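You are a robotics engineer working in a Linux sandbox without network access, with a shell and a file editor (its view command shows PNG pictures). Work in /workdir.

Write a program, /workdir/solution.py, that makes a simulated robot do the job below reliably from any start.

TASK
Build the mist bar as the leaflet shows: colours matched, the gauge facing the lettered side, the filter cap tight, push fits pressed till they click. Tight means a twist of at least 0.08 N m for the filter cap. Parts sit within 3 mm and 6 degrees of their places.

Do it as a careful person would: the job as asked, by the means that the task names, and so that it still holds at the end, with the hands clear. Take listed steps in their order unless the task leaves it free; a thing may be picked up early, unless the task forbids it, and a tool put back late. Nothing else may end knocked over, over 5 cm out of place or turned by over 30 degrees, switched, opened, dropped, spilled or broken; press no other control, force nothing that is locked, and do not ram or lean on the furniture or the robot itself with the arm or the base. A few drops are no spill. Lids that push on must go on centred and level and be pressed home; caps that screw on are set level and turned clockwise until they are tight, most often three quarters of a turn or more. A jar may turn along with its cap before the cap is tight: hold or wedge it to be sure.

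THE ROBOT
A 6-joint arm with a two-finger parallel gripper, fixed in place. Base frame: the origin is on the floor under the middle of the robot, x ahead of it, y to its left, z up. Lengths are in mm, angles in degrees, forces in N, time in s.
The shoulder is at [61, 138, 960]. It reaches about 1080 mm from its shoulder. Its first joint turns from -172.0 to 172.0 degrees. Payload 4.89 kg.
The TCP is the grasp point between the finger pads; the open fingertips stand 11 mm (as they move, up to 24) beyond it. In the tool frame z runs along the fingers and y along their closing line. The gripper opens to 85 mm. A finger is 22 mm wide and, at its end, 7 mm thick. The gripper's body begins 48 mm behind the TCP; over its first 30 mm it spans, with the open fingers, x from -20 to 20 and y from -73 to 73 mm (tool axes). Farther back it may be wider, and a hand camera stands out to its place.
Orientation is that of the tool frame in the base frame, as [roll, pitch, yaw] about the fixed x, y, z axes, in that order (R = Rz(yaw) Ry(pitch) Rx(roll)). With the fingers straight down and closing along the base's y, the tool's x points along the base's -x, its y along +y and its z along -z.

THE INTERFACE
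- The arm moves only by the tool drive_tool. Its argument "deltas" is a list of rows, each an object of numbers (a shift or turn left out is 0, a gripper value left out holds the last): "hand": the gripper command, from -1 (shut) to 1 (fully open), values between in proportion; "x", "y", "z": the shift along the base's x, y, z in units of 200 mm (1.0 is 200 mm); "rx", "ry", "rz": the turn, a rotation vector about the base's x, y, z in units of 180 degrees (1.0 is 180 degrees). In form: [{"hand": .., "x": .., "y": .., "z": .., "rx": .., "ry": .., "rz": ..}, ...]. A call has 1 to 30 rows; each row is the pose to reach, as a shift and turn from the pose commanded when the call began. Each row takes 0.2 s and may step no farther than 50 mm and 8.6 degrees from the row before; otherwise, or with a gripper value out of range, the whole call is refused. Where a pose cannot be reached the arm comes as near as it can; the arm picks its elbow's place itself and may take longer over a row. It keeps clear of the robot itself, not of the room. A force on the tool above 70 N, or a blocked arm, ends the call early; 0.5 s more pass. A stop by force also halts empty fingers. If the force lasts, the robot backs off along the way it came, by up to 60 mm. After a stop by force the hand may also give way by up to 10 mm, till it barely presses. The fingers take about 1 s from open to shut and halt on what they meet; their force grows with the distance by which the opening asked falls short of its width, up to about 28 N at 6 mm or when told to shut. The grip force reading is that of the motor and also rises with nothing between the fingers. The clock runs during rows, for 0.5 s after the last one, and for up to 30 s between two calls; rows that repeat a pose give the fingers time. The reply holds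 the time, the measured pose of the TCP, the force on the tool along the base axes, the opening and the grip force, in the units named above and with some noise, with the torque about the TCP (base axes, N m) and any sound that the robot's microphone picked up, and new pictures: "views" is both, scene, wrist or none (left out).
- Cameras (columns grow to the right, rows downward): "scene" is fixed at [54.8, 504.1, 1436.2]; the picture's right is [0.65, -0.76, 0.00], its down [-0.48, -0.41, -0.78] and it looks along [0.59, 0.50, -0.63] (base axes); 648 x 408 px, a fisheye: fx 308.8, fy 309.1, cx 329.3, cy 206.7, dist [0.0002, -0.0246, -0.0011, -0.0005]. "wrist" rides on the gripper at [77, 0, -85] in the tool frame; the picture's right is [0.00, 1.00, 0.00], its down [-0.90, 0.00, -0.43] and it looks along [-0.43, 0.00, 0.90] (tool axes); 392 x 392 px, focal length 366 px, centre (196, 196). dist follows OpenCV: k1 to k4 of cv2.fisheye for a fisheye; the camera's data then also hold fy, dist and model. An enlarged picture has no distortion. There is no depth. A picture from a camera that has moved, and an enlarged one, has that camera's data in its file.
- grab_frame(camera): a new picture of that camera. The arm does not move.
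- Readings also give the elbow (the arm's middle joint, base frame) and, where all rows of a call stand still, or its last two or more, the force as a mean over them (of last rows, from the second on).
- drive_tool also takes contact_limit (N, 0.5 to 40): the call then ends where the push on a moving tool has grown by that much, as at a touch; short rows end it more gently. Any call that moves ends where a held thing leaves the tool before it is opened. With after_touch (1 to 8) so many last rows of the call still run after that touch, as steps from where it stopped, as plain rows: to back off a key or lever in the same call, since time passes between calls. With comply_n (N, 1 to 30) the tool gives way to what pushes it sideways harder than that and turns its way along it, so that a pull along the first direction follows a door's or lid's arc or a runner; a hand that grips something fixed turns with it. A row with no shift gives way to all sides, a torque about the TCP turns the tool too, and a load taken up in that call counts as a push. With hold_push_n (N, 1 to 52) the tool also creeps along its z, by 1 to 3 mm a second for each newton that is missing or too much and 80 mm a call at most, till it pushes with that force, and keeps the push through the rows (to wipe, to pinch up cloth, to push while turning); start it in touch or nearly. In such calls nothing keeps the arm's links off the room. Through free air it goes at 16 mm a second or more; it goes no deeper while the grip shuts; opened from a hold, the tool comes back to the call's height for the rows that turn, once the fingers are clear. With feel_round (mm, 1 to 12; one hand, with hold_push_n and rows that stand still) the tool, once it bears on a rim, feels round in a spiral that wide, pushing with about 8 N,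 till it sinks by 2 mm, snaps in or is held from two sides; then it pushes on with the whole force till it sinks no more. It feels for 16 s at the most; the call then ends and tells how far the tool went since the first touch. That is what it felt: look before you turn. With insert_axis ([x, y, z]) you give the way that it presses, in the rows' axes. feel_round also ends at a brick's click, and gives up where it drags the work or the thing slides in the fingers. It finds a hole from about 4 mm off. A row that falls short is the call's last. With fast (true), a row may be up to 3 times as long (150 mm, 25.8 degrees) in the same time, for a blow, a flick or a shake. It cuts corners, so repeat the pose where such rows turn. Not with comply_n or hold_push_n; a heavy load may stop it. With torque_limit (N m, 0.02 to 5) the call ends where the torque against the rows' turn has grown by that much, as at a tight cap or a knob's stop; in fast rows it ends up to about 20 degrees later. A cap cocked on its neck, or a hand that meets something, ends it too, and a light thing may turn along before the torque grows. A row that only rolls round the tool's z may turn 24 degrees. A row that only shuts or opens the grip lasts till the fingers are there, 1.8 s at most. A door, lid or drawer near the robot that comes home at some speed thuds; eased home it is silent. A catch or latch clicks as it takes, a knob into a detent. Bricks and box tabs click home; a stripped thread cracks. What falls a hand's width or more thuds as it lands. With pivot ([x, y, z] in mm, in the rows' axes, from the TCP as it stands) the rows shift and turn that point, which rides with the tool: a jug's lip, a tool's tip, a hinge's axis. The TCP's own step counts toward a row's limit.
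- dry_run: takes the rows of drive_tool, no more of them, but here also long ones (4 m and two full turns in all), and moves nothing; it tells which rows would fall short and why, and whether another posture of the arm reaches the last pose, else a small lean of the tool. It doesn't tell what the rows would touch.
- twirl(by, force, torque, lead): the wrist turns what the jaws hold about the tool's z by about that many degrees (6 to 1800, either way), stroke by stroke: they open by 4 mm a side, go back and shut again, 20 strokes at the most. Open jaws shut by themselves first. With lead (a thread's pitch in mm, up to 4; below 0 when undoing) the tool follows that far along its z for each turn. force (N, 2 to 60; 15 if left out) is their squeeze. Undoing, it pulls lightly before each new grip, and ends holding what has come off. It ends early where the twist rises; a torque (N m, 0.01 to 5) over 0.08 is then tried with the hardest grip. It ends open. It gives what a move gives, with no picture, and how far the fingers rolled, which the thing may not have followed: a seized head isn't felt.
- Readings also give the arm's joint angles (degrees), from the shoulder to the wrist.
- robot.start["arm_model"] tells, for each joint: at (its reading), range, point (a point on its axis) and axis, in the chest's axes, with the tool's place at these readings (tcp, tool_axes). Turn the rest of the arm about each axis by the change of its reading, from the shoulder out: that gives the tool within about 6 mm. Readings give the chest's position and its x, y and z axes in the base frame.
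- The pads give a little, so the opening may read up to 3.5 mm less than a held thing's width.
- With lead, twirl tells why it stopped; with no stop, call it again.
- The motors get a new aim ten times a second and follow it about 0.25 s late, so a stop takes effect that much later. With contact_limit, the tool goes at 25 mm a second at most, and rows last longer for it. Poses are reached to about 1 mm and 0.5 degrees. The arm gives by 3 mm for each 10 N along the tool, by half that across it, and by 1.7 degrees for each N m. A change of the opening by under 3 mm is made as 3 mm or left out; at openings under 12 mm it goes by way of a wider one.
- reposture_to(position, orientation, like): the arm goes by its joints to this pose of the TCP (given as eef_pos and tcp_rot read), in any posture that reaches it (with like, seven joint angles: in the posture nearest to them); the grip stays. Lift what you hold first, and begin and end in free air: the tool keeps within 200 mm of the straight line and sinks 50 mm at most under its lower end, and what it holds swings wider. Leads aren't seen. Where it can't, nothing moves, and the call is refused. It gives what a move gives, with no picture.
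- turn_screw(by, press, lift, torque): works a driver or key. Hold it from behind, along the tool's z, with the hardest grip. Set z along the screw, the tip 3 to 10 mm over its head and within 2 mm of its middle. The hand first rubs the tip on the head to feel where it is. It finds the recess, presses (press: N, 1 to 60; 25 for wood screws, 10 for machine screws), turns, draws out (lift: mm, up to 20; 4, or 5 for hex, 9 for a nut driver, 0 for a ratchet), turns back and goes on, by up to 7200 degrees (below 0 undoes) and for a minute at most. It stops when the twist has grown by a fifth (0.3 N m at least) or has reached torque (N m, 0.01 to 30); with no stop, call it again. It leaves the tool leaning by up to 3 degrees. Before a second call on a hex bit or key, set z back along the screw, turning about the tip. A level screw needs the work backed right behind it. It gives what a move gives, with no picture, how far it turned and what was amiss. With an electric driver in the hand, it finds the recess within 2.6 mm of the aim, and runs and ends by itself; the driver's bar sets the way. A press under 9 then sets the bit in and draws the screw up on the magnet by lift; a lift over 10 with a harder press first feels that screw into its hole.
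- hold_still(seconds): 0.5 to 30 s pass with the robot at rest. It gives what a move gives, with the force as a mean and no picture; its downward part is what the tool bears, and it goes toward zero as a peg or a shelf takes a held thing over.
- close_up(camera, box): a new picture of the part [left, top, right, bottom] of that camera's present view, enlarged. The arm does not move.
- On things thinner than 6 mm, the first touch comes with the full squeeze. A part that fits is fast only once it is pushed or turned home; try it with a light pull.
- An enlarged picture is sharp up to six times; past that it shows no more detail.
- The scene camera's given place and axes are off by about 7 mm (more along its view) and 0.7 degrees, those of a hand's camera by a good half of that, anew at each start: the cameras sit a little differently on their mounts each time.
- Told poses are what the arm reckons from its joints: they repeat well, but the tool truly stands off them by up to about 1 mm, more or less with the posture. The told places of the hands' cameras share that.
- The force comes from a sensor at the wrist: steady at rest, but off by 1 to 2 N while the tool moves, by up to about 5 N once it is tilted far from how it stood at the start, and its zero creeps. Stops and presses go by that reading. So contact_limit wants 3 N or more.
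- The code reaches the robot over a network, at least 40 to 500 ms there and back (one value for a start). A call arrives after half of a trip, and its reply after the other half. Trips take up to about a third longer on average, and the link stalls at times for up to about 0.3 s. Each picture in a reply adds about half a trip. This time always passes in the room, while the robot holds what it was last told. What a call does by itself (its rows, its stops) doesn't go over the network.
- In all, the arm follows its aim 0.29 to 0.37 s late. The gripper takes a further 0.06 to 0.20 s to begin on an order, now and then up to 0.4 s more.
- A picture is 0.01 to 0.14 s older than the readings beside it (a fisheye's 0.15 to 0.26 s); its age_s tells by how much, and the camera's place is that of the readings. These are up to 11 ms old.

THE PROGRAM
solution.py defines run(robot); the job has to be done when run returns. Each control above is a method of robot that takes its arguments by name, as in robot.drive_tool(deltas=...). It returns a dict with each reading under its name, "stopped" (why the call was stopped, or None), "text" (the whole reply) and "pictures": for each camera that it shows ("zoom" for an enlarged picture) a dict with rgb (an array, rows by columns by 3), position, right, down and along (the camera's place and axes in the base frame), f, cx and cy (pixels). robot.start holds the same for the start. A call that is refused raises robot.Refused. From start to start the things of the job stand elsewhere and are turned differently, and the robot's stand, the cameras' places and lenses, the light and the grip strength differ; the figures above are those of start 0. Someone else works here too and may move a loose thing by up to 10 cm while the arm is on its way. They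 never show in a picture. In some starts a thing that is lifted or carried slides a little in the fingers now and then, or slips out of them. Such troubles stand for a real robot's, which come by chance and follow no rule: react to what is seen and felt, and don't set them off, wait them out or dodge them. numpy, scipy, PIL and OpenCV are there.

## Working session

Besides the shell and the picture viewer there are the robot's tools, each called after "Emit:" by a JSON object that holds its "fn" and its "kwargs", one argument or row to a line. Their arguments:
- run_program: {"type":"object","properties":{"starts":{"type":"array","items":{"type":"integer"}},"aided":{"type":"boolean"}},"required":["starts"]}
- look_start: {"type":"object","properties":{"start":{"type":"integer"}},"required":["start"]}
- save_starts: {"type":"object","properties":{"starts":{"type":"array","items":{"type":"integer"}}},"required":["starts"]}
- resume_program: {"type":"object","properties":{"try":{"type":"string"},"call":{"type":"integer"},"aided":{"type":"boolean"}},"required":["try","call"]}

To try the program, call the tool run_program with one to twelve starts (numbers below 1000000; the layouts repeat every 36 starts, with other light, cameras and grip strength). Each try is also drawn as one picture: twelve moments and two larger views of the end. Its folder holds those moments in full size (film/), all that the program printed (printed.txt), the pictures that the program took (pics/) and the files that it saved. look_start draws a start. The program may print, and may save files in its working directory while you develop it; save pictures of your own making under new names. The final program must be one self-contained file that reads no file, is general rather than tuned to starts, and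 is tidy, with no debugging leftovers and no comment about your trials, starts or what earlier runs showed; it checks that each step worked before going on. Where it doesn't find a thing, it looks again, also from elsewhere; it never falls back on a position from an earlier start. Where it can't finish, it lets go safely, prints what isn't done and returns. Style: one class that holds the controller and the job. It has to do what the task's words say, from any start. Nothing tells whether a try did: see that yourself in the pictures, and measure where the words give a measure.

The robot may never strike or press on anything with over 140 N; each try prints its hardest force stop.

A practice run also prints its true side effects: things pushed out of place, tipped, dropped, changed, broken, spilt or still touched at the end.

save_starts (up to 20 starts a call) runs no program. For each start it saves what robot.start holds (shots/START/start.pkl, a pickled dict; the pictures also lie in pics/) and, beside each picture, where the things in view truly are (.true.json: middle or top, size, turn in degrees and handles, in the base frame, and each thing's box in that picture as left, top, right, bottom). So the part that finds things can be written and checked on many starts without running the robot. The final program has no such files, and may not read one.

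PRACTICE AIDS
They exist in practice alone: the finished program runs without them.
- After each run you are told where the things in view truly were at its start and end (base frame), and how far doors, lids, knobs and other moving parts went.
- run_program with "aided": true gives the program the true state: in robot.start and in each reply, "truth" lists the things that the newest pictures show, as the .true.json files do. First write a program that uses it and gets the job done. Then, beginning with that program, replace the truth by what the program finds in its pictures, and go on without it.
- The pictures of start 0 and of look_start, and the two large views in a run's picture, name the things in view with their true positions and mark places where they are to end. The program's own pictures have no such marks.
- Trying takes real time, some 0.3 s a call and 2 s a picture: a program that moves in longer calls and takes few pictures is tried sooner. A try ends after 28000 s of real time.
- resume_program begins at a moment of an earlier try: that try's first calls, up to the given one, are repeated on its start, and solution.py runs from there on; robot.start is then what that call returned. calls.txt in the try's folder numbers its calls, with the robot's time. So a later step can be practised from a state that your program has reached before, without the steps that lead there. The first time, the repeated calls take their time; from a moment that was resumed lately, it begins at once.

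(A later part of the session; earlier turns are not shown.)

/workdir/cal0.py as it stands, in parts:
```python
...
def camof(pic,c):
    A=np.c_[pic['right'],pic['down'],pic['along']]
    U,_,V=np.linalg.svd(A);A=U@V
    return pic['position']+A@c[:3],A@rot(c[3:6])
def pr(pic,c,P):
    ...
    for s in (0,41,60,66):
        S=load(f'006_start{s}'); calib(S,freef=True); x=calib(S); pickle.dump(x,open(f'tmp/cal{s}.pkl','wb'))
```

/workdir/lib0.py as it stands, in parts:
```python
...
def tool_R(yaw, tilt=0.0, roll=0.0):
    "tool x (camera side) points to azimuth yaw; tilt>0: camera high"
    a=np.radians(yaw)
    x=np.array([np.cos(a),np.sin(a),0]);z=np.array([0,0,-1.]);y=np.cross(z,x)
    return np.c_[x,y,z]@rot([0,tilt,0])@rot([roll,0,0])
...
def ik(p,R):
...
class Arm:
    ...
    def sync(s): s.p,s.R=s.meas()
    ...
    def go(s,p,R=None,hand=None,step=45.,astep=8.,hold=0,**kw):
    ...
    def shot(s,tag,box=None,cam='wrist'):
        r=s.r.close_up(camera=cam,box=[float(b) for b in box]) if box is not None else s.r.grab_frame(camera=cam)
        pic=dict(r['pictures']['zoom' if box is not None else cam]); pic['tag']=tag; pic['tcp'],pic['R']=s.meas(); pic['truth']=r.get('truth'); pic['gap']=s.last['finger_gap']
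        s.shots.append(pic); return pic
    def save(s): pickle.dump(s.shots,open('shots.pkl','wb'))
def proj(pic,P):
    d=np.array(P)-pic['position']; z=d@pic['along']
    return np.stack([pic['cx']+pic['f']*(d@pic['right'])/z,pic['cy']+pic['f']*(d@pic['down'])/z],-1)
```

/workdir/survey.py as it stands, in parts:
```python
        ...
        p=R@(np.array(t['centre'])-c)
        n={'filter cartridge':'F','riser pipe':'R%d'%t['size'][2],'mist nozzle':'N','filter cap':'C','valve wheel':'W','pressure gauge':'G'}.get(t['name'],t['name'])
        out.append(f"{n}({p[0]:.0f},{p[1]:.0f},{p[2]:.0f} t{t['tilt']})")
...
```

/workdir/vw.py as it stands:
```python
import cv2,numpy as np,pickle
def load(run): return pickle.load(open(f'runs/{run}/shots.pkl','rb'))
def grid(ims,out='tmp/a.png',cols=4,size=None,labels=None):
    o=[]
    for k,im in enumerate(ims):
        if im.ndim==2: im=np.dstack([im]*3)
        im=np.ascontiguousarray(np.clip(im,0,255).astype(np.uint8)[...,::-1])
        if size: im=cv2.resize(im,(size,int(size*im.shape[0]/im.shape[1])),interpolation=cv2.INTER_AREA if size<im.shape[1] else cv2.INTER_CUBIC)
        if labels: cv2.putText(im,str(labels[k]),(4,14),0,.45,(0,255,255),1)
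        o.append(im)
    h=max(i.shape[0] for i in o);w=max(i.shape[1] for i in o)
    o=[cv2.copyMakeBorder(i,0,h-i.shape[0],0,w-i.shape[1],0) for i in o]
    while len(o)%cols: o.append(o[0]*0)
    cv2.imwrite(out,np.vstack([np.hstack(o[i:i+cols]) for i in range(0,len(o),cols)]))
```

```bash
cd /workdir; cat > eng0.py <<'E'
import numpy as np, cv2
from scipy.spatial.transform import Rotation as Rot
from scipy.ndimage import map_coordinates
def rot(v): return Rot.from_rotvec(v,degrees=True).as_matrix()
def unit(v): return v/np.maximum(np.linalg.norm(v,axis=-1,keepdims=True),1e-9)
def lathe(profile, wave=None, frame=np.eye(3), origin=(0,0,0), n=72):
    r,h=np.array([p[:2] for p in profile],float).T; mat=[p[2] for p in profile[:-1]]
    th=np.linspace(0,2*np.pi,n,endpoint=False)
    rr=r[:,None]*np.ones(n)
    if wave:
        for i in wave[0]: rr[i]*=wave[1](th)
    V=np.stack([rr*np.cos(th),rr*np.sin(th),h[:,None]+0*th],-1)@frame.T+origin
    W=np.roll(V,-1,1)
    N=unit(np.cross(W[1:]-V[:-1],V[1:]-W[:-1]))*-1
    N=unit(np.cross(W[:-1]-V[1:],W[1:]-V[:-1]))
    C=(V[1:]+V[:-1]+W[1:]+W[:-1])/4
    E=[]
    for i,m in enumerate(mat):
        d=V[i+1]-V[i]; L=np.linalg.norm(d[0]); k=max(1,int(round(L/1.5)))
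        if abs(h[i+1]-h[i])>.3:
            for t in (np.arange(k)+.5)/k:
                E.append((V[i]+t*d,unit(d),N[i],np.roll(N[i],1,0),[m]*n,[m]*n,np.full(n,L/k)))
        if i:
            d=W[i]-V[i]; E.append(((V[i]+W[i])/2,unit(d),N[i-1],N[i],[mat[i-1]]*n,[m]*n,np.linalg.norm(d,axis=1)))
    E=[np.concatenate(c) for c in zip(*E)]
    return dict(E=E,r=rr.min(1),h=h+1e-6*np.arange(len(h)),frame=frame,origin=np.array(origin,float))
def inside(model,P):
    hit=np.zeros(P.shape[:-1],bool)
    for s in model:
        q=(P-s['origin'])@s['frame']
        hit|=(np.hypot(q[...,0],q[...,1])<np.interp(q[...,2],s['h'],s['r'],0,0)-.3)&(q[...,2]>s['h'][0]+.2)&(q[...,2]<s['h'][-1]-.2)
    return hit
def outline(model,eye,crease=False):
    P,T,N1,N2,m1,m2,w=[np.concatenate(c) for c in zip(*[s['E'] for s in model])]
    d=unit(eye-P); a=(N1*d).sum(1)>0; b=(N2*d).sum(1)>0
    k=(a!=b)|(a&b&((m1!=m2)|(crease&((N1*N2).sum(1)<.5))))
    k[k]=~inside(model,P[k,None]+d[k,None]*np.arange(.7,45,1.)[:,None]).any(1)
    return P[k],T[k],w[k],np.nonzero(k)[0]
def project(v,P):
    d=(P-v['o'])@v['A']; return d[...,:2]/d[...,2:]*v['f']+v['c']
def mkview(pic,c):
    A=np.c_[pic['right'],pic['down'],pic['along']]; U,_,V=np.linalg.svd(A);A=U@V
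    return dict(o=pic['position']+A@c[:3],A=A@rot(c[3:6]),f=pic['f'],c=np.array([pic['cx'],pic['cy']])-.5,rgb=pic['rgb'])
def feat(v):
    if 'F' not in v:
        f=np.log(cv2.GaussianBlur(v['rgb'].astype(np.float32),(0,0),.8)+25)
        v['F']=np.dstack([f[...,0]-f[...,1],f[...,1]-f[...,2],f[...,1]*.25])
    return v['F']
def edges(v,model,p,R,reach):
    P,T,w,idx=outline(model,(v['o']-p)@R)
    X=P@R.T+p; uv=project(v,X); t=unit(project(v,X+.1*T@R.T)-uv); n=np.c_[t[:,1],-t[:,0]]
    sc=v['f']/np.linalg.norm(p-v['o']); L=max(reach*sc,2.5)
    s=np.arange(-L-1,L+1.01,.5); q=(uv[:,None]+n[:,None]*s[:,None]).astype(np.float32)
    pf=cv2.remap(feat(v),q[...,0],q[...,1],cv2.INTER_LINEAR,borderMode=cv2.BORDER_REPLICATE)
    g=np.linalg.norm(pf[:,4:]-pf[:,:-4],axis=2); s=s[2:-2]
    j=(g*np.exp(-.5*(s/L)**2)).argmax(1); gm=g[np.arange(len(j)),j]
    pf=cv2.remap(v['rgb'].astype(np.float32),q[...,0],q[...,1],cv2.INTER_LINEAR,borderMode=cv2.BORDER_REPLICATE)
    g=np.linalg.norm(pf[:,4:]-pf[:,:-4],axis=2)*(np.abs(s-s[j][:,None])<2.1)
    ww=np.maximum(g-.6*g.max(1,keepdims=True),0); d=(ww*s).sum(1)/(ww.sum(1)+1e-9)
    k=(gm>.04)&(uv>3).all(1)&(uv<388).all(1)
    return idx[k],(uv+n*d[:,None])[k],n[k]/sc,np.sqrt(w[k])
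def draw(v,model,p,R,z=2):
    im=cv2.resize(v['rgb'],None,fx=z,fy=z,interpolation=cv2.INTER_CUBIC)
    P,T,w,_=outline(model,(v['o']-p)@R,True)
    for u in project(v,P@R.T+p): cv2.circle(im,tuple(((u+.5)*z*16-8).astype(int).tolist()),20,(0,255,255),-1,cv2.LINE_AA,4)
    return im
E
cat > geo0.py <<'E'
from eng0 import *
from vw import *
from scipy.optimize import least_squares
import sys
def hexw(th): return 1/np.cos((th+np.pi/6)%(np.pi/3)-np.pi/6)
def riser(g,L): 
    r0,h0,r1,r2,h2,c0,c1,c2,c3=g
    return [lathe([(0,0,'b'),(r0-c0,0,'b'),(r0,c1,'b'),(r0,h0,'m'),(r1,h0,'m'),(r1,L-h2,'m'),(r2,L-h2,'b'),(r2,L-c3,'b'),(r2-c2,L,'b'),(0,L,'b')])]
def nozzle(g):
    r0,h0,r1,h1,r2,r3,L=g
    return [lathe([(0,0,'m'),(r0,0,'m'),(r0,h0,'m'),(r1,h1,'m'),(r2,h1,'b'),(r3,L,'b'),(0,L,'b')])]
def cart(g):
    r,c0,c1,L,r2,h2=g
    return [lathe([(0,0,'m'),(r-c0,0,'m'),(r,c1,'m'),(r,h2,'m'),(r2,h2+.01,'m'),(r2,L-h2-.01,'m'),(r,L-h2,'m'),(r,L-c1,'m'),(r-c0,L,'m'),(0,L,'m')])]
def cap(g):
    r,h,r1,L=g
    return [lathe([(0,0,'m'),(r,0,'m'),(r,h,'m'),(r1,L,'m'),(0,L,'m')])]
def wheel(g):
    r0,h0,r1,a,h1,r2,L,c=g
    return [lathe([(0,0,'m'),(r0,0,'m'),(r0,h0,'m'),(r1-c,h0,'m'),(r1,h0+c,'m'),(r1,h1-c,'m'),(r1-c,h1,'m'),(r2,h1,'b'),(r2-1,L,'b'),(0,L,'b')],wave=([3,4,5,6],lambda t:1+a/r1*np.cos(8*t)),n=96)]
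def gauge(g):
    r0,h0,r1,hc,r,t,c0,c1,ph=g
    return [lathe([(0,0,'b'),(r0-c0,0,'b'),(r0,c1,'b'),(r0,h0,'b'),(r1,h0,'b'),(r1,hc-r+2,'b'),(0,hc-r+2,'b')],wave=([4,5],hexw),frame=rot([0,0,ph])),
            lathe([(0,-t,'m'),(r,-t,'m'),(r,t,'m'),(0,t,'m')],frame=rot([90,0,0]),origin=(0,0,hc))]
M={'riser':(lambda g:riser(g,51),[5,14,7.5,4,10,1,2,1,2],51),'nozzle':(nozzle,[9.5,15,5,21,4,3,26],26),'cartridge':(cart,[8,1.5,2,44,7.7,5],44),'cap':(cap,[17.7,27,15,31],31),
   'wheel':(wheel,[7.5,10,18,1,21,4.5,22,1],22),'gauge':(gauge,[5,14,6,43,20,9,1,2,0],63)}
def allP(model): return np.concatenate([s['E'][0] for s in model])
def fit(views,model,p,R,reaches):
    P0=allP(model); c=(P0.max(0)+P0.min(0))/2
    for reach in reaches:
        ob=[edges(v,model,p,R,reach) for v in views]
        def pose(x): R2=rot(x[3:])@R; return p+R@c+x[:3]-R2@c,R2
        def res(x):
            q,Q=pose(x); return np.concatenate([((project(v,P0[i]@Q.T+q)-e)*n).sum(1) for v,(i,e,n,w) in zip(views,ob)])
        x=np.zeros(6); w=np.concatenate([o[3] for o in ob])
        r=res(x); J=np.stack([(res(x+d*.01)-r)/.01 for d in np.eye(6)],1)
        for _ in range(4):
            W=w**2/(1+((r+J@x)/(reach*.3))**2)
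            x=-np.linalg.solve(J.T@(J*W[:,None])+np.diag([.1]*3+[.02]*3),J.T@(W*r))
        p,R=pose(x)
    tot=sum(outline(model,(v['o']-p)@R)[2].sum() for v in views)
    return p,R,(w**2*np.exp(-((r+J@x)/.3)**2)).sum()/tot
name=sys.argv[1]; mk,g,L=M[name]; g=np.array(g,float); items=[]
for s in (0,41,60,66):
    S=load(f'006_start{s}'); x=pickle.load(open(f'tmp/cal{s}.pkl','rb'))
    for t in S[0]['all']:
        if name not in t['name'] or (name=='riser' and t['size'][2]!=51): continue
        V=[mkview(p,x[6:12]) for p in S if name in p['tag']]
        V=[v for v in V if np.linalg.norm(project(v,np.array(t['centre']))-196)<45][:2]
        if not V: continue
        best=None; model=mk(g)
        for az in range(0,360,20):
          for sp in ((0,22.5) if name=='wheel' else (90,) if name=='gauge' else (0,)):
            R=rot([0,0,az])@rot([0,t['tilt'],0])@rot([0,0,sp]); p=np.array(t['centre'])-R[:,2]*L/2
            o=fit(V,model,p,R,[3,3,2,2,1,1,.6])
            if best is None or o[2]>best[2]: best=o
        p,R,q=best; print(s,t['centre'],t['yaw'],t['tilt'],(p+R[:,2]*L/2).round(1),'az %.0f tilt %.1f q %.2f'%(np.degrees(np.arctan2(R[1,2],R[0,2])),np.degrees(np.arccos(R[2,2])),q))
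        items.append([V,p,R])
for it in range(5):
    model=mk(g); OB=[[edges(v,model,p,R,1. if it<3 else .6) for v in V] for V,p,R in items]; n0=len(allP(model))
    def res(x):
        P0=allP(mk(g+x[:len(g)])); 
        if len(P0)!=n0: P0=allP(model)
        o=[x[:len(g)]*.3]
        for (V,p,R),ob,y in zip(items,OB,x[len(g):].reshape(-1,6)):
            o+=[((project(v,P0[i]@(rot(y[3:])@R).T+p+y[:3])-e)*n).sum(1) for v,(i,e,n,w) in zip(V,ob)]+[y*.05]
        return np.concatenate(o)
    x=np.zeros(len(g)+6*len(items)); r=res(x); J=np.stack([(res(d*.001)-r)/.001 for d in np.eye(len(x))],1)
    for _ in range(6):
        W=1/(1+((r+J@x)/.2)**2); x=-np.linalg.solve(J.T@(J*W[:,None]),J.T@(W*r))
    g=g+x[:len(g)]
    for I,y in zip(items,x[len(g):].reshape(-1,6)): I[1]=I[1]+y[:3]; I[2]=rot(y[3:])@I[2]
print(name,g.round(2))
pickle.dump([draw(v,mk(g),p,R) for V,p,R in items for v in V],open(f'tmp/g_{name}.pkl','wb'))
E
for n in riser nozzle cartridge; do OMP_NUM_THREADS=1 python3 geo0.py $n; done > tmp/o1 2>&1 &
for n in cap wheel gauge; do OMP_NUM_THREADS=1 python3 geo0.py $n; done > tmp/o2 2>&1; wait; cat tmp/o1 tmp/o2
python3 - <<'E'
from vw import *
ims=[]
for n in 'riser nozzle cartridge cap wheel gauge'.split():
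    I=pickle.load(open(f'tmp/g_{n}.pkl','rb')); ims+=[I[0][100:-100,100:-100],I[3][100:-100,100:-100]]
grid(ims,cols=4,size=390)
E
```

```text
0 [790.0, 276.0, 739.0] -54.0 90 [789.8 275.9 739.5] az -144 tilt 89.6 q 0.71
41 [758.0, 228.0, 739.0] -128.0 90 [757.8 228.4 738.9] az 142 tilt 89.4 q 0.76
60 [783.0, 279.0, 739.0] -143.0 90 [783.  279.6 740.2] az 78 tilt 90.9 q 0.66
66 [768.0, 304.0, 739.0] 109.0 90 [768.8 303.8 740. ] az 8 tilt 90.1 q 0.72
riser [ 4.97 13.87  7.41  3.96  9.19  1.47  2.06  1.35  1.92]
0 [593.0, 320.0, 741.0] -97.0 90 [592.3 319.7 740.9] az 174 tilt 89.5 q 0.65
0 [916.0, 184.0, 729.0] -88.0 90 [915.5 183.9 730.4] az 3 tilt 89.2 q 0.62
0 [656.0, 141.0, 730.0] 119.0 90 [655.9 141.3 729.4] az -150 tilt 90.0 q 0.63
41 [697.0, 143.0, 729.0] -117.0 90 [696.6 143.6 729.5] az 153 tilt 89.2 q 0.65
41 [746.0, 143.0, 742.0] -88.0 90 [745.4 143.5 742.8] az 3 tilt 89.9 q 0.68
41 [816.0, 493.0, 741.0] -169.0 90 [815.6 493.4 742.1] az 106 tilt 82.3 q 0.64
60 [595.0, 327.0, 729.0] -161.0 90 [594.7 328.  729.3] az -70 tilt 89.4 q 0.71
60 [489.0, 424.0, 729.0] 45.0 90 [488.6 424.1 730.3] az 45 tilt 90.4 q 0.70
60 [932.0, 176.0, 729.0] 52.0 90 [931.7 176.6 730.1] az 53 tilt 89.8 q 0.65
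66 [409.0, 487.0, 729.0] 1.0 90 [409.7 486.9 730. ] az 2 tilt 90.6 q 0.75
66 [698.0, 370.0, 741.0] 54.0 90 [698.2 370.  742.6] az 23 tilt 87.8 q 0.61
66 [730.0, 166.0, 729.0] 10.0 90 [730.4 165.3 731.3] az 11 tilt 89.4 q 0.72
nozzle [ 9.45 15.95  6.01 20.93  4.48  3.47 25.92]
0 [194.0, 571.0, 728.0] -41.0 90 [194.  571.1 728.8] az 50 tilt 92.0 q 0.52
41 [457.0, 672.0, 754.0] -42.0 0 [456.6 672.  754.8] az 39 tilt 0.4 q 0.56
60 [517.0, 442.0, 754.0] -151.0 0 [516.3 442.1 754.9] az -76 tilt 0.2 q 0.53
66 [450.0, 512.0, 754.0] -1.0 0 [449.2 510.9 756.1] az -166 tilt 0.6 q 0.50
cartridge [ 8.07  1.35  2.01 44.05  7.99  6.28]
0 [261.0, 532.0, 742.0] 116.0 26 [261.4 532.4 740.3] az -129 tilt 24.4 q 0.39
41 [343.0, 646.0, 747.0] 145.0 0 [342.6 646.  748.5] az -34 tilt 0.2 q 0.43
60 [288.0, 620.0, 738.0] 145.0 89 [288.3 620.3 737.7] az -128 tilt 89.1 q 0.59
66 [518.0, 729.0, 747.0] -29.0 0 [517.9 728.2 748.8] az 177 tilt 1.9 q 0.51
cap [18.23 24.93 15.31 30.18]
0 [456.0, 342.0, 738.0] 133.0 90 [455.3 341.5 738.2] az -137 tilt 87.6 q 0.56
41 [748.0, 486.0, 743.0] -137.0 0 [746.7 485.6 745.5] az -169 tilt 2.2 q 0.54
60 [926.0, 429.0, 743.0] 143.0 0 [924.4 429.1 745.7] az 178 tilt 1.5 q 0.54
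66 [536.0, 393.0, 736.0] 143.0 55 [536.  391.8 737.9] az -136 tilt 54.5 q 0.55
wheel [ 7.96 10.45 18.46  1.04 22.5   4.88 23.47  1.56]
0 [302.0, 601.0, 741.0] 122.0 90 [301.5 601.  740. ] az 33 tilt 90.7 q 0.66
41 [483.0, 381.0, 737.0] 19.0 99 [482.5 381.4 736.4] az -68 tilt 99.9 q 0.55
60 [641.0, 672.0, 741.0] 52.0 90 [641.2 672.8 741.2] az -36 tilt 93.0 q 0.53
66 [417.0, 603.0, 741.0] -104.0 90 [417.3 602.9 740. ] az 166 tilt 91.1 q 0.50
gauge [ 4.94 13.68  6.93 42.83 19.82  7.98  1.15  1.84 -0.68]
```

View /workdir/tmp/a.png

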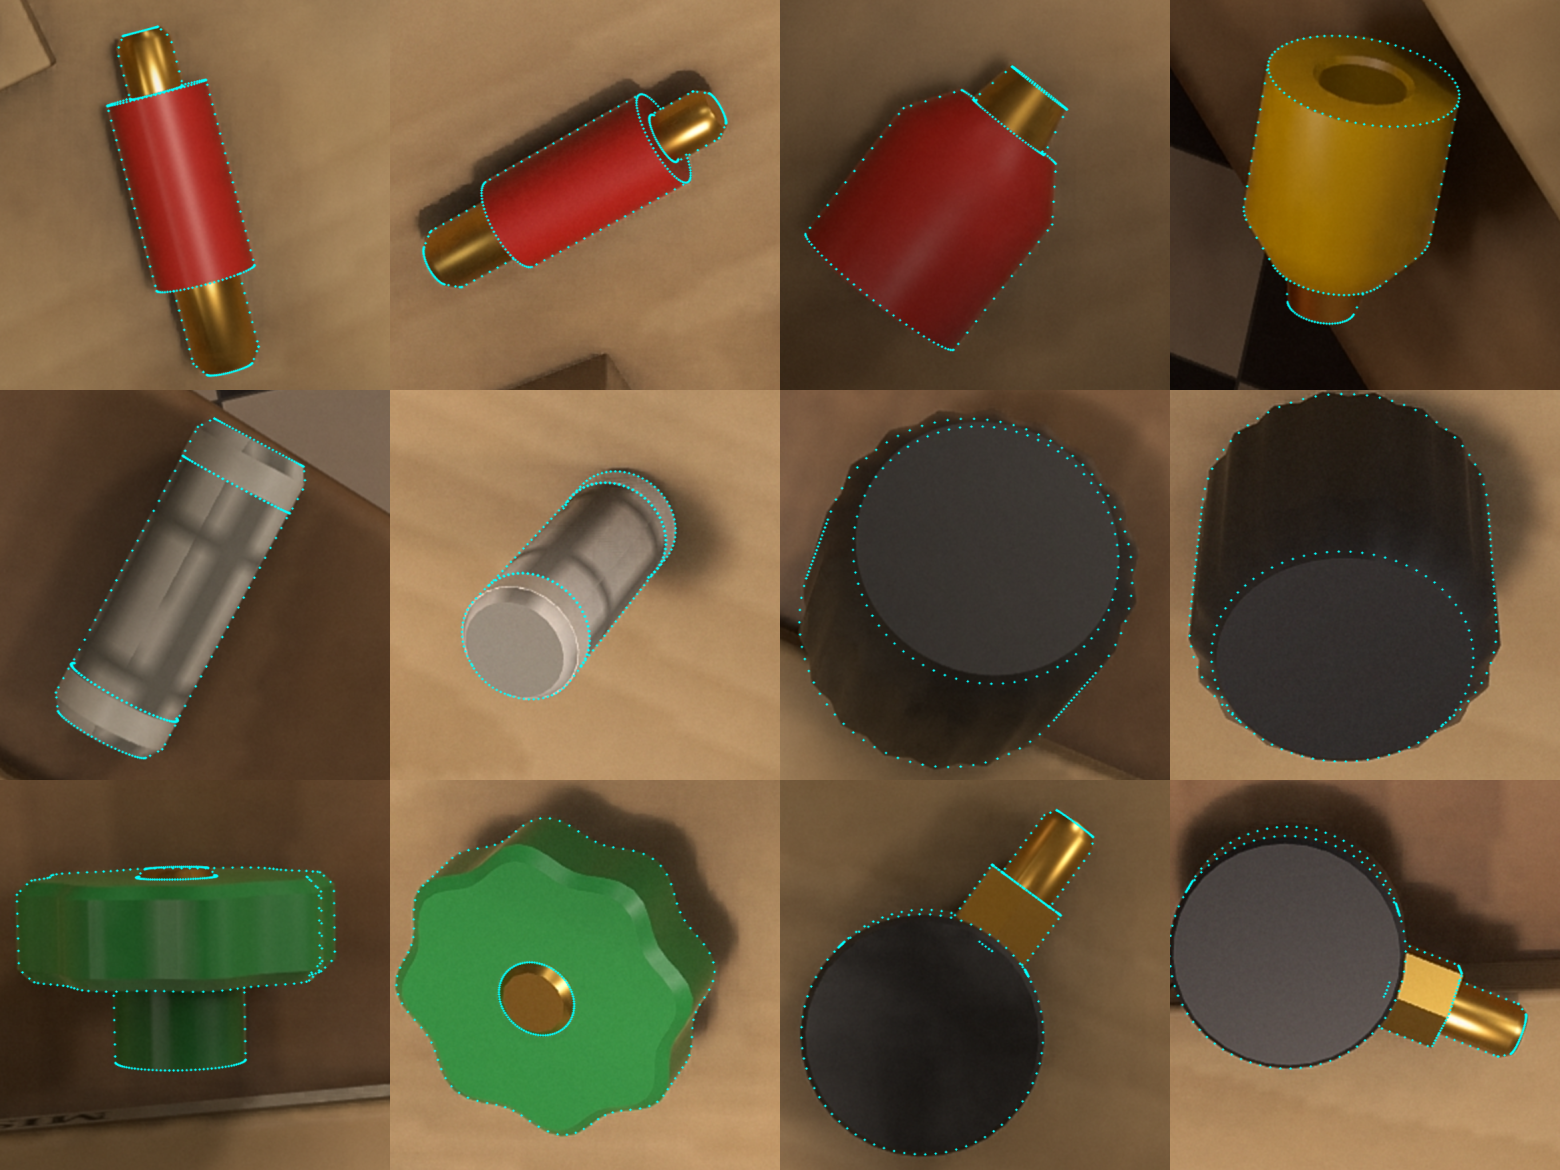

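```bash
cd /workdir
cat > exp_common.py <<'E'
def H(g): return float(np.clip(g/42.5-1,-1,1))
def V(*a): return np.array(a,float)
def azv(a,t=90): return V(np.cos(np.radians(a))*np.sin(np.radians(t)),np.sin(np.radians(a))*np.sin(np.radians(t)),np.cos(np.radians(t)))
MO=V(596.19,442.31,770.5); MU=azv(-42.85); Z=V(0,0,1)
def port(k): return MO+MU*(50*k-125)
def log(a,tag):
    r=a.last; skip=('clock','eef_pos','tcp_rot','contact_force','moment','finger_gap','grasp_force','joint','elbow','chest','mean force')
    print(f"{tag}: t={r['clock']} p={r['eef_pos']} cmd={a.p.round(1).tolist()} F={r.get('mean force',r['contact_force'])} M={r['moment']} gap={r['finger_gap']} gf={r['grasp_force']}",[l for l in r['text'].split('\n') if not l.startswith(skip)])
def grip(a,g):
    a.hand=H(g); a.run([(a.p,a.R)]*2)
def hop(a,p,R,z=930,**kw):
    a.go([a.p[0],a.p[1],max(a.p[2],z)]); a.go([p[0],p[1],max(p[2],z)],R); a.go(p,**kw)
def zoomtcp(a,tag,h=90):
    a.shot(tag,[196-h,392-2*h-40,196+h,352])
def fish(a,P,half):
    c=a.r.start['pictures']['scene']; d=np.array(P)-c['position']; x,y,z=d@c['right'],d@c['down'],d@c['along']; r=np.hypot(x,y); th=np.arctan2(r,z)
    td=th*(1+c['dist'][0]*th**2+c['dist'][1]*th**4); u=c['cx']+c['f']*td*x/r; v=c['cy']+c['f']*td*y/r; h=c['f']*half/np.linalg.norm(d)
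    return [max(u-h,0),max(v-h,0),min(u+h,648),min(v+h,408)]
def side(a,tag,P,half=70): a.shot(tag,fish(a,P,half),'scene')
E
cat lib0.py exp_common.py > solution.py; cat >> solution.py <<'E'
def run(robot):
    a=Arm(robot)
    P=V(500,620,1000)
    R=tool_R(195,-80)
    for yaw,g in ((195,85),(195,30),(105,30)):
        R=tool_R(yaw+(0 if yaw==195 else 0),0)
        a.go(P,R,hand=H(g),hold=4); log(a,'show'); side(a,'grip',P+[0,0,90],170)
    R=tool_R(225)
    for g in (0,30,60,85):
        grip(a,g); log(a,'gap')
        hop(a,V(450,480,765),R,800 if g else 930); a.go(V(450,480,735),contact_limit=4); log(a,'touch%d'%g)
        a.go(a.p+[0,0,30])
    # yellow riser, vertical
    grip(a,32); c=V(779,235,732)
    hop(a,c+[0,0,58],R,hold=1); log(a,'at yellow'); grip(a,0); log(a,'gripped')
    a.go(a.p+[0,0,60],hold=2); log(a,'lifted'); zoomtcp(a,'hand')
    hop(a,port(3)+[0,0,63],R,880,hold=3); log(a,'over'); zoomtcp(a,'over')
    a.go(port(3)+[0,0,40],contact_limit=4); log(a,'in'); zoomtcp(a,'in')
    for i in range(8):
        a.go(a.p-[0,0,1],hold=2); log(a,'step')
    grip(a,32); a.go(a.p+[0,0,40]); grip(a,0); side(a,'after',port(3)+[0,0,30])
    a.go(port(3)+[0,0,60],contact_limit=4); log(a,'press touch')
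    a.run([(a.p,a.R)]*8,hold_push_n=35); log(a,'press'); a.sync()
    a.go(a.p+[0,0,40]); side(a,'after',port(3)+[0,0,30])
    # red riser, tilted
    c=V(789.8,275.9,739.5); ax=azv(-144); R=tool_R(-144+180,45); print(ik(c,R))
    a.save()
E
```

```text
(no output)
```

Emit:
{"fn": "run_program", "kwargs": {
  "starts": [0],
  "aided": true
}}

```text
start 0: the program ran to its end; ended at 83 s after 59 calls; force stops 0; side effects: none; picture: runs/007_start0/film.png
truly, at the start (base frame, mm): mist bar manifold middle [592.0, 446.0, 760.0], turned -43.0 degrees; filter cartridge middle [194.0, 571.0, 728.0], turned -41.0 degrees; riser pipe middle [790.0, 276.0, 739.0], turned -54.0 degrees; mist nozzle middle [593.0, 320.0, 741.0], turned -97.0 degrees; riser pipe middle [779.0, 235.0, 763.0], turned -43.0 degrees; mist nozzle middle [916.0, 184.0, 729.0], turned -88.0 degrees; riser pipe middle [822.0, 194.0, 769.0], turned -43.0 degrees; mist nozzle middle [656.0, 141.0, 730.0], turned 119.0 degrees; filter cap middle [261.0, 532.0, 742.0], turned 116.0 degrees; valve wheel middle [456.0, 342.0, 738.0], turned 133.0 degrees; pressure gauge middle [302.0, 601.0, 741.0], turned 122.0 degrees
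truly, at the end (base frame, mm): mist bar manifold middle [593.0, 446.0, 760.0], turned -43.0 degrees; filter cartridge middle [194.0, 571.0, 728.0], turned -41.0 degrees; riser pipe middle [790.0, 276.0, 739.0], turned -54.0 degrees; mist nozzle middle [593.0, 320.0, 741.0], turned -97.0 degrees; riser pipe middle [615.0, 425.0, 788.0], turned -43.0 degrees; riser pipe middle [823.0, 194.0, 769.0], turned -43.0 degrees; mist nozzle middle [656.0, 141.0, 730.0], turned 119.0 degrees; filter cap middle [261.0, 532.0, 742.0], turned 116.0 degrees; valve wheel middle [456.0, 342.0, 738.0], turned 133.0 degrees; pressure gauge middle [302.0, 601.0, 741.0], turned 122.0 degrees; mist bar board middle [603.0, 450.0, 732.0], turned -43.0 degrees; mist bar leaflet middle [905.0, 759.0, 853.0], turned -48.0 degrees
14.7, 425.2, 815.7] F=[-0.4, 0.3, 1.5] M=[-0.05, -0.06, 0.02] gap=14.8 gf=27.7 ["stopped in row 1: the force on the tool changed by as much as was asked; the commanded pose now lies on the row's line, as far along as the tool got"]
step: t=63.6 p=[614.7, 425.2, 815.7] cmd=[614.7, 425.2, 814.7] F=[-0.35, 0.48, 3.13] M=[-0.11, -0.04, 0.01] gap=14.8 gf=27.6 []
step: t=65.0 p=[614.8, 425.2, 815.6] cmd=[614.7, 425.2, 813.7] F=[-0.66, 0.34, 5.33] M=[-0.11, 0.04, 0.02] gap=14.8 gf=28.3 []
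step: t=66.3 p=[615.0, 425.3, 815.6] cmd=[614.7, 425.2, 812.7] F=[-1.02, 0.19, 7.44] M=[-0.09, 0.03, 0.02] gap=14.8 gf=27.1 []
step: t=67.7 p=[615.0, 425.3, 815.5] cmd=[614.7, 425.2, 811.7] F=[-1.8, -0.24, 9.54] M=[-0.11, 0.06, 0.02] gap=14.8 gf=27.7 []
step: t=69.1 p=[615.1, 425.3, 815.5] cmd=[614.7, 425.2, 810.7] F=[-2.33, -0.52, 11.73] M=[-0.15, 0.06, 0.01] gap=14.8 gf=27.9 []
step: t=70.4 p=[615.1, 425.3, 815.4] cmd=[614.7, 425.2, 809.7] F=[-2.76, -0.74, 13.72] M=[-0.18, 0.1, 0.02] gap=14.8 gf=27.7 []
step: t=71.8 p=[615.1, 425.3, 815.4] cmd=[614.7, 425.2, 808.7] F=[-3.3, -0.94, 15.87] M=[-0.19, 0.12, 0.02] gap=14.8 gf=27.8 []
step: t=73.1 p=[615.0, 425.3, 814.6] cmd=[614.7, 425.2, 807.7] F=[-3.64, -1.66, 16.31] M=[-0.13, 0.17, 0.03] gap=14.8 gf=28.4 ['heard: snap']
STOP stopped in row 1: the force on the tool changed by as much as was asked; the commanded pose now lies on the row's line, as far along as the tool got clock: 79.5 | eef_pos: [614.6, 425.2, 843.0] | tcp_rot: [179.9, 0.3, -134.7] | contact_force: [-0.2, 0.1, 1.0] | moment: [-0.03, -0.03, 0.02] | finger_gap: 0.0 | grasp_force: 22.1 | joint angles: [26.4, 37.1, 0.0, 86.0, 123.4, 89.9, -18.9] | elbow: [286.9, 120.2, 1298.8] | joints allow a turn about the tool's z of: [190.0, -150.0] | chest position: [-0.1, -0.1, 959.9] | chest axes: [[1.0, 0.0, 0.0], [0.0, 1.0, 0.0], [0.0, 0.0, 1.0]] | stopped in row 1: the force on the tool changed by as much as was asked; the commanded pose now lies on the row's line, as far along as the tool got
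press touch: t=79.5 p=[614.6, 425.2, 843.0] cmd=[614.6, 425.2, 843.0] F=[-0.2, 0.1, 1.0] M=[-0.03, -0.03, 0.02] gap=0.0 gf=22.1 ["stopped in row 1: the force on the tool changed by as much as was asked; the commanded pose now lies on the row's line, as far along as the tool got"]
press: t=81.8 p=[614.9, 425.4, 842.8] cmd=[614.6, 425.2, 843.0] F=[-6.59, -3.0, 28.67] M=[-0.18, 0.18, 0.02] gap=0.0 gf=17.9 []
[  3.96573794  56.01991682  97.7316837  194.04058046  67.97148264
 156.13360374]
```

```bash
cd /workdir; cut -c1-330 runs/007_start0/printed.txt | grep -v ^STOP; python3 - <<'E'
from vw import *
S=load('007_start0'); grid([p['rgb'] for p in S],cols=4,size=400,labels=[p['tag'] for p in S])
E
```

```text
show: t=3.9 p=[500.2, 620.1, 999.9] cmd=[500.0, 620.0, 1000.0] F=[0.08, 0.67, 0.41] M=[-0.05, -0.03, 0.0] gap=85.0 gf=0.1 []
show: t=6.7 p=[500.3, 620.1, 999.9] cmd=[500.0, 620.0, 1000.0] F=[0.02, 0.27, 0.15] M=[-0.01, -0.03, 0.0] gap=30.0 gf=0.1 []
show: t=10.9 p=[500.5, 620.1, 999.9] cmd=[500.0, 620.0, 1000.0] F=[-0.16, 0.13, 0.57] M=[-0.05, -0.04, 0.01] gap=30.0 gf=0.1 []
gap: t=12.7 p=[500.5, 620.1, 999.9] cmd=[500.0, 620.0, 1000.0] F=[-0.12, 0.2, 0.68] M=[-0.01, -0.02, 0.01] gap=0.0 gf=22.2 []
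touch0: t=20.6 p=[449.7, 479.6, 755.8] cmd=[449.7, 479.6, 755.8] F=[0.2, 0.5, 0.5] M=[-0.07, 0.03, 0.01] gap=0.0 gf=22.6 ["stopped in row 1: the force on the tool changed by as much as was asked; the commanded pose now lies on the row's line, as far along as the tool got"]
gap: t=23.3 p=[449.9, 479.6, 786.1] cmd=[449.7, 479.6, 785.8] F=[-0.41, 0.45, -0.04] M=[-0.08, -0.03, -0.01] gap=30.0 gf=0.1 []
touch30: t=27.7 p=[450.2, 480.1, 755.7] cmd=[450.2, 480.1, 755.7] F=[-0.8, 0.4, 2.0] M=[-0.12, -0.05, 0.01] gap=30.0 gf=0.1 ["stopped in row 1: the force on the tool changed by as much as was asked; the commanded pose now lies on the row's line, as far along as the tool got"]
gap: t=30.5 p=[450.3, 479.9, 785.0] cmd=[450.2, 480.1, 785.7] F=[0.15, 0.27, -0.03] M=[-0.07, 0.05, -0.01] gap=60.1 gf=0.1 []
touch60: t=35.1 p=[450.0, 480.0, 751.0] cmd=[450.0, 480.0, 751.0] F=[-0.2, -0.8, 2.4] M=[0.03, -0.01, 0.04] gap=60.1 gf=0.0 ["stopped in row 1: the force on the tool changed by as much as was asked; the commanded pose now lies on the row's line, as far along as the tool got"]
gap: t=37.6 p=[449.9, 480.0, 780.7] cmd=[450.0, 480.0, 781.0] F=[-0.09, -0.02, 0.22] M=[0.03, -0.02, 0.0] gap=84.6 gf=0.1 []
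touch85: t=42.5 p=[450.0, 480.1, 742.8] cmd=[450.0, 480.1, 742.8] F=[-1.3, 0.4, 2.2] M=[-0.11, -0.1, -0.01] gap=85.0 gf=0.4 ["stopped in row 1: the force on the tool changed by as much as was asked; the commanded pose now lies on the row's line, as far along as the tool got"]
at yellow: t=51.7 p=[778.8, 235.0, 790.5] cmd=[779.0, 235.0, 790.0] F=[-0.1, 0.3, 0.6] M=[-0.04, -0.02, 0.01] gap=32.4 gf=0.0 []
gripped: t=53.3 p=[778.7, 235.1, 790.4] cmd=[779.0, 235.0, 790.0] F=[-0.39, 0.39, 0.5] M=[-0.09, -0.04, 0.01] gap=14.8 gf=27.4 []
lifted: t=54.8 p=[779.0, 235.0, 849.5] cmd=[779.0, 235.0, 850.0] F=[-0.31, 0.17, 0.4] M=[-0.05, -0.01, 0.0] gap=14.8 gf=27.6 []
over: t=59.8 p=[615.0, 425.5, 833.6] cmd=[614.5, 425.3, 833.5] F=[-0.43, 0.26, 0.15] M=[-0.05, -0.14, 0.02] gap=14.8 gf=27.6 []
in: t=61.9 p=[614.7, 425.2, 815.7] cmd=[614.7, 425.2, 815.7] F=[-0.4, 0.3, 1.5] M=[-0.05, -0.06, 0.02] gap=14.8 gf=27.7 ["stopped in row 1: the force on the tool changed by as much as was asked; the commanded pose now lies on the row's line, as far along as the tool got"]
step: t=63.6 p=[614.7, 425.2, 815.7] cmd=[614.7, 425.2, 814.7] F=[-0.35, 0.48, 3.13] M=[-0.11, -0.04, 0.01] gap=14.8 gf=27.6 []
step: t=65.0 p=[614.8, 425.2, 815.6] cmd=[614.7, 425.2, 813.7] F=[-0.66, 0.34, 5.33] M=[-0.11, 0.04, 0.02] gap=14.8 gf=28.3 []
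step: t=66.3 p=[615.0, 425.3, 815.6] cmd=[614.7, 425.2, 812.7] F=[-1.02, 0.19, 7.44] M=[-0.09, 0.03, 0.02] gap=14.8 gf=27.1 []
step: t=67.7 p=[615.0, 425.3, 815.5] cmd=[614.7, 425.2, 811.7] F=[-1.8, -0.24, 9.54] M=[-0.11, 0.06, 0.02] gap=14.8 gf=27.7 []
step: t=69.1 p=[615.1, 425.3, 815.5] cmd=[614.7, 425.2, 810.7] F=[-2.33, -0.52, 11.73] M=[-0.15, 0.06, 0.01] gap=14.8 gf=27.9 []
step: t=70.4 p=[615.1, 425.3, 815.4] cmd=[614.7, 425.2, 809.7] F=[-2.76, -0.74, 13.72] M=[-0.18, 0.1, 0.02] gap=14.8 gf=27.7 []
step: t=71.8 p=[615.1, 425.3, 815.4] cmd=[614.7, 425.2, 808.7] F=[-3.3, -0.94, 15.87] M=[-0.19, 0.12, 0.02] gap=14.8 gf=27.8 []
step: t=73.1 p=[615.0, 425.3, 814.6] cmd=[614.7, 425.2, 807.7] F=[-3.64, -1.66, 16.31] M=[-0.13, 0.17, 0.03] gap=14.8 gf=28.4 ['heard: snap']
press touch: t=79.5 p=[614.6, 425.2, 843.0] cmd=[614.6, 425.2, 843.0] F=[-0.2, 0.1, 1.0] M=[-0.03, -0.03, 0.02] gap=0.0 gf=22.1 ["stopped in row 1: the force on the tool changed by as much as was asked; the commanded pose now lies on the row's line, as far along as the tool got"]
press: t=81.8 p=[614.9, 425.4, 842.8] cmd=[614.6, 425.2, 843.0] F=[-6.59, -3.0, 28.67] M=[-0.18, 0.18, 0.02] gap=0.0 gf=17.9 []
[  3.96573794  56.01991682  97.7316837  194.04058046  67.97148264
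 156.13360374]
```

View /workdir/tmp/a.png

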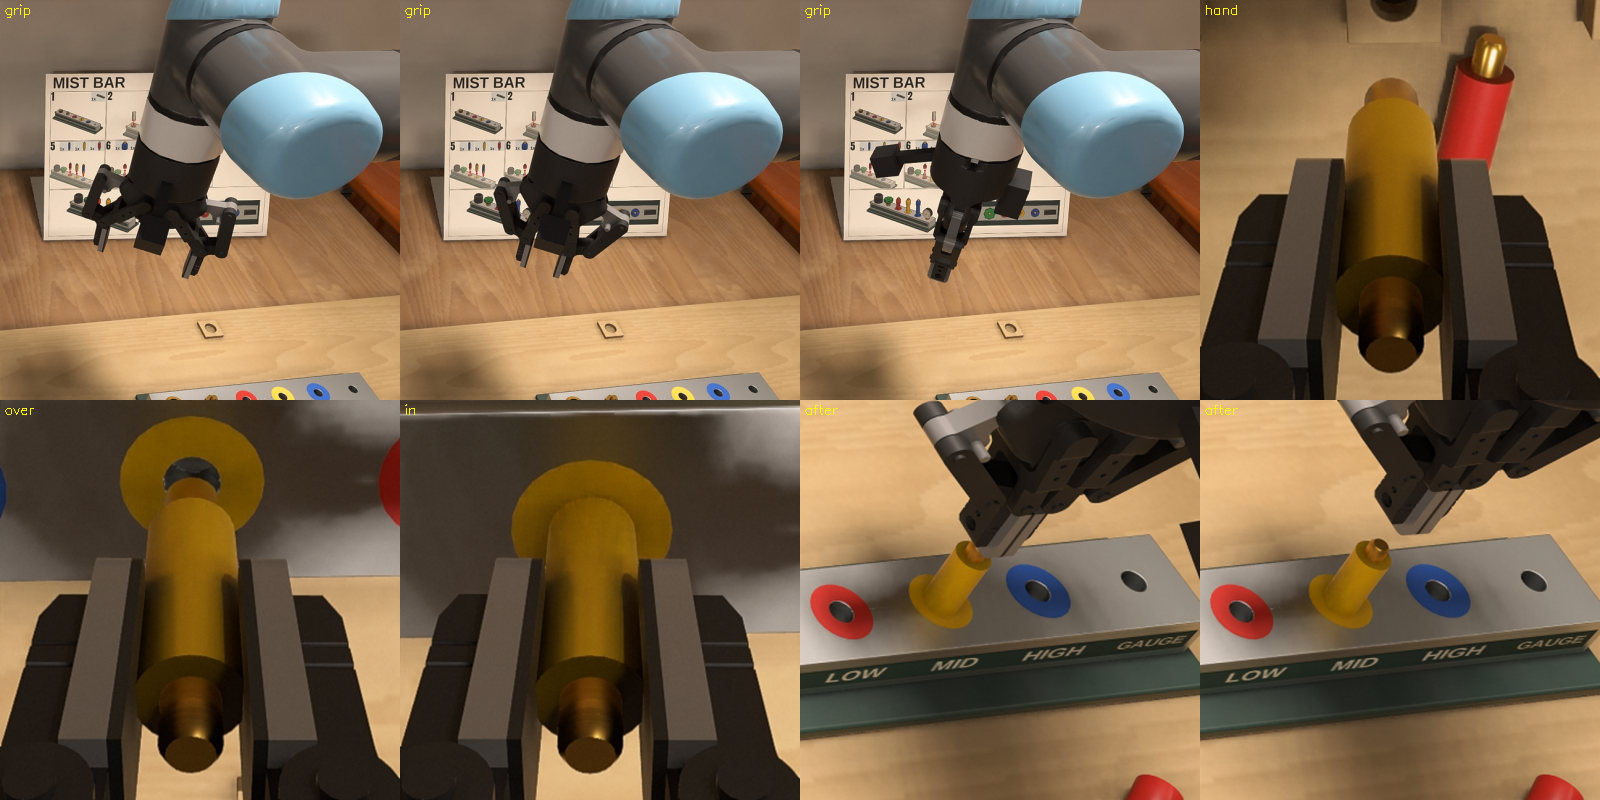

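```bash
cd /workdir
python3 - <<'E'
from vw import *
from lib0 import *
S=load('007_start0'); ims=[]
for p in S[:3]:
    im=(255*(p['rgb']/255.)**.55).astype(np.uint8).copy()
    for q in [(0,0,0),(77,0,-85),(0,0,-48),(0,0,-100),(0,0,-150),(0,0,-242),(-60,0,-85),(0,73,-60),(0,-73,-60)]:
        u=proj(p,p['tcp']+p['R']@np.array(q,float)); cv2.circle(im,tuple(u.astype(int).tolist()),3,(255,0,0),-1); cv2.putText(im,str(q),tuple(u.astype(int).tolist()),0,.35,(0,0,255))
    ims.append(im[100:500,50:450])
grid([ims[0],ims[2]],cols=2,size=750)
E
```

```text
(no output)
```

View /workdir/tmp/a.png

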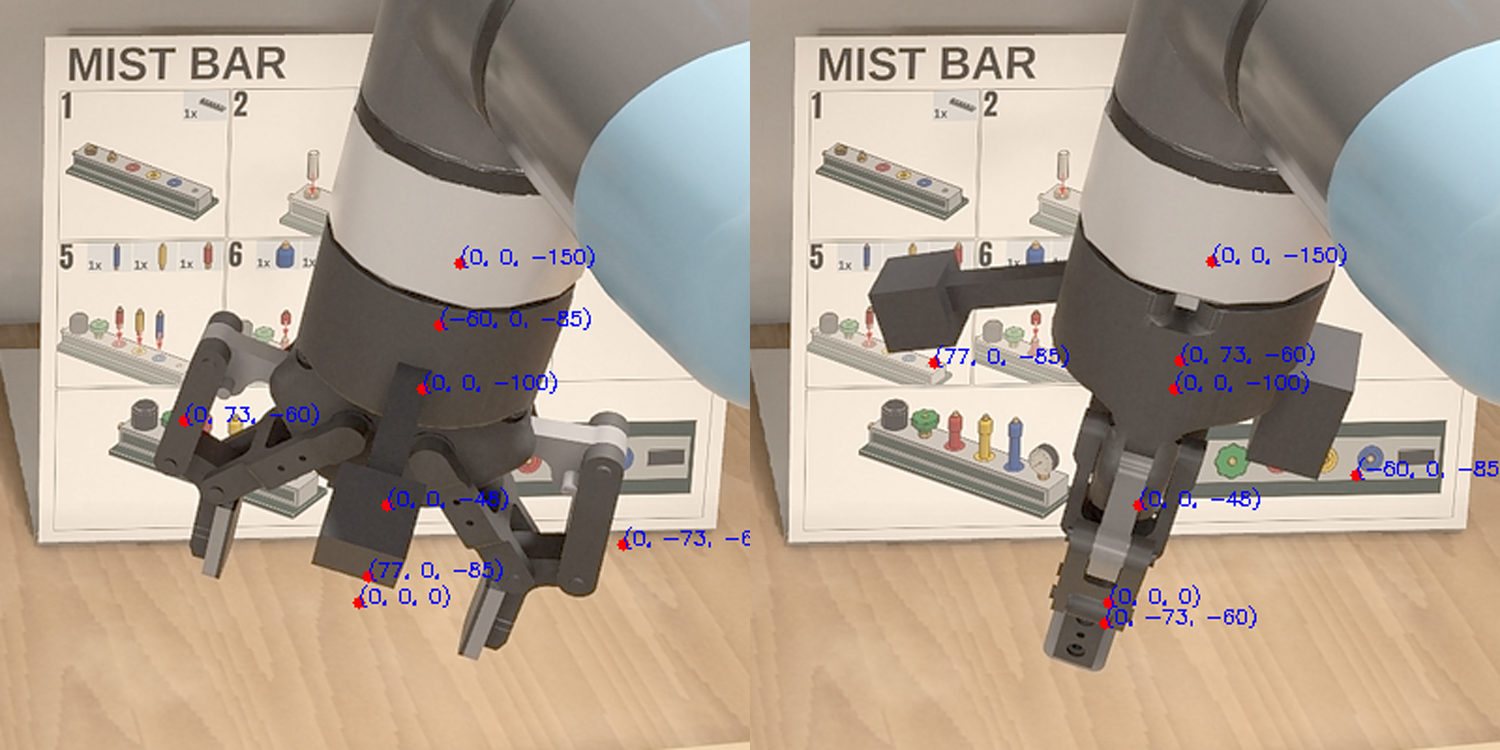

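```bash
cd /workdir
cat >> exp_common.py <<'E'
def ext(g): return 24-57*(1-np.sqrt(1-((g/2-6)/57)**2))
def pick(a,bottom,ax,hg,w,floor,yaw,tilt,tag):
    R=tool_R(yaw,tilt); G=bottom+ax*hg; s,c=abs(np.sin(np.radians(tilt))),np.cos(np.radians(tilt))
    up=min(G[2]-floor-1,14)
    loc=V(np.sign(tilt)*min(-11+up*s,0) if abs(tilt)>30 else 0,0,ext(w)-up*c)
    p=G-R@loc; print(tag,'ik',ik(p,R).round())
    grip(a,w+16); hop(a,p+[0,0,25],R,900); a.go(p,contact_limit=6); log(a,tag+' at'); zoomtcp(a,tag+' at')
    grip(a,0); log(a,tag+' grip'); b=a.R.T@(bottom-a.p); axl=a.R.T@ax
    a.go(a.p+[0,0,70],hold=2); zoomtcp(a,tag+' hand'); a.shots[-1]['inhand']=(b,axl)
    return b,axl
def put(a,held,target,entry,yaw,tag,w,depth=0,steps=0):
    b,axl=held; tilt=-np.degrees(np.arctan2(-axl[0],-axl[2])); R=tool_R(yaw,tilt); print('tilt',tilt,(R@axl).round(2))
    p=target-R@b; print(tag,'ik',ik(p,R).round())
    hop(a,p+[0,0,entry+12],R,930,hold=3); zoomtcp(a,tag+' over'); a.shots[-1]['inhand']=held
    a.go(p+[0,0,depth-3],contact_limit=4); log(a,tag+' in'); print('   bottom z rel target',(a.p+a.R@b-target).round(1))
    for i in range(steps):
        a.go(a.p-[0,0,2],hold=2); log(a,' step')
        if 'heard' in a.last['text']: break
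    zoomtcp(a,tag+' in')
def leave(a,w,tag,P):
    grip(a,w+14); a.go(a.p-a.R[:,2]*25+[0,0,25]); side(a,tag+' left',P,50)
def press(a,P,top,tag):
    grip(a,0); hop(a,V(P[0],P[1],top+24+15),tool_R(227),900); a.go(V(P[0],P[1],top+24-12),contact_limit=4); log(a,tag+' touch'); print('   top',a.p[2]-23.8-770.3)
    for i in range(8):
        a.go(a.p-[0,0,2],hold=2); log(a,' step')
        if 'heard' in a.last['text']: break
    a.go(a.p+[0,0,50]); side(a,tag+' pressed',P,50)
E
sed -i "s/print('STOP'.*; s.sync(); break/s.sync(); break/" lib0.py
cat lib0.py exp_common.py > solution.py; cat >> solution.py <<'E'
def run(robot):
    a=Arm(robot)
    try: go(a,robot)
    finally: a.save()
def go(a,robot):
    ax=azv(230); h=pick(a,V(194,571.1,728)-ax*22,ax,35,16,720,50,45,'cart')
    put(a,h,port(0),12,227,'cart',16,depth=-4); leave(a,16,'cart',port(0)); press(a,port(0),790,'cart')
    ax=azv(-129,25); h=pick(a,V(261.4,532.4,741)-ax*15.2,ax,17,37,720,-129,-25,'cap')
    put(a,h,port(0),24,227,'cap',37,depth=0)
    for i in range(3):
        a.last=robot.twirl(by=360,force=20,torque=.2,lead=2); a.sync(); log(a,'twirl')
    a.hand=H(55); leave(a,41,'cap',port(0)); press(a,port(0),805,'cap')
    ax=azv(-137); h=pick(a,V(455.3,341.5,738.2)-ax*11.7,ax,16.5,38,720,43,45,'wheel')
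    put(a,h,port(1)+[0,0,7],12,227,'wheel',38); leave(a,38,'wheel',port(1)); press(a,port(1),802,'wheel')
    ax=azv(-144); h=pick(a,V(789.8,275.9,739.5)-ax*25.5,ax,34,15,732,36,45,'riser')
    put(a,h,port(2)-[0,0,14],14,227,'riser',15,steps=8); leave(a,15,'riser',port(2)); press(a,port(2),808,'riser')
    ax=azv(174); h=pick(a,V(592.3,319.7,741.5)-ax*13,ax,8,19,732,-6,45,'noz')
    put(a,h,port(2)+[0,0,28],9,227,'noz',19); leave(a,19,'noz',port(2)); press(a,port(2),826,'noz')
    ax=azv(33); h=pick(a,V(301.5,601,741)-ax*31.5,ax,43,40,732,213,45,'gauge')
    put(a,h,port(5)-[0,0,14],14,227,'gauge',40); leave(a,40,'gauge',port(5))
    grip(a,36); R=tool_R(227-90); hop(a,port(5)+[0,0,29+14],R,900,contact_limit=6); grip(a,0); log(a,'regrasp'); zoomtcp(a,'regrasp')
    a.go(a.p,tool_R(227+90),hold=2); log(a,'turned')
    for i in range(10):
        a.go(a.p-[0,0,2],hold=2); log(a,' step')
        if 'heard' in a.last['text']: break
    leave(a,20,'gauge',port(5))
E
```

```text
(no output)
```

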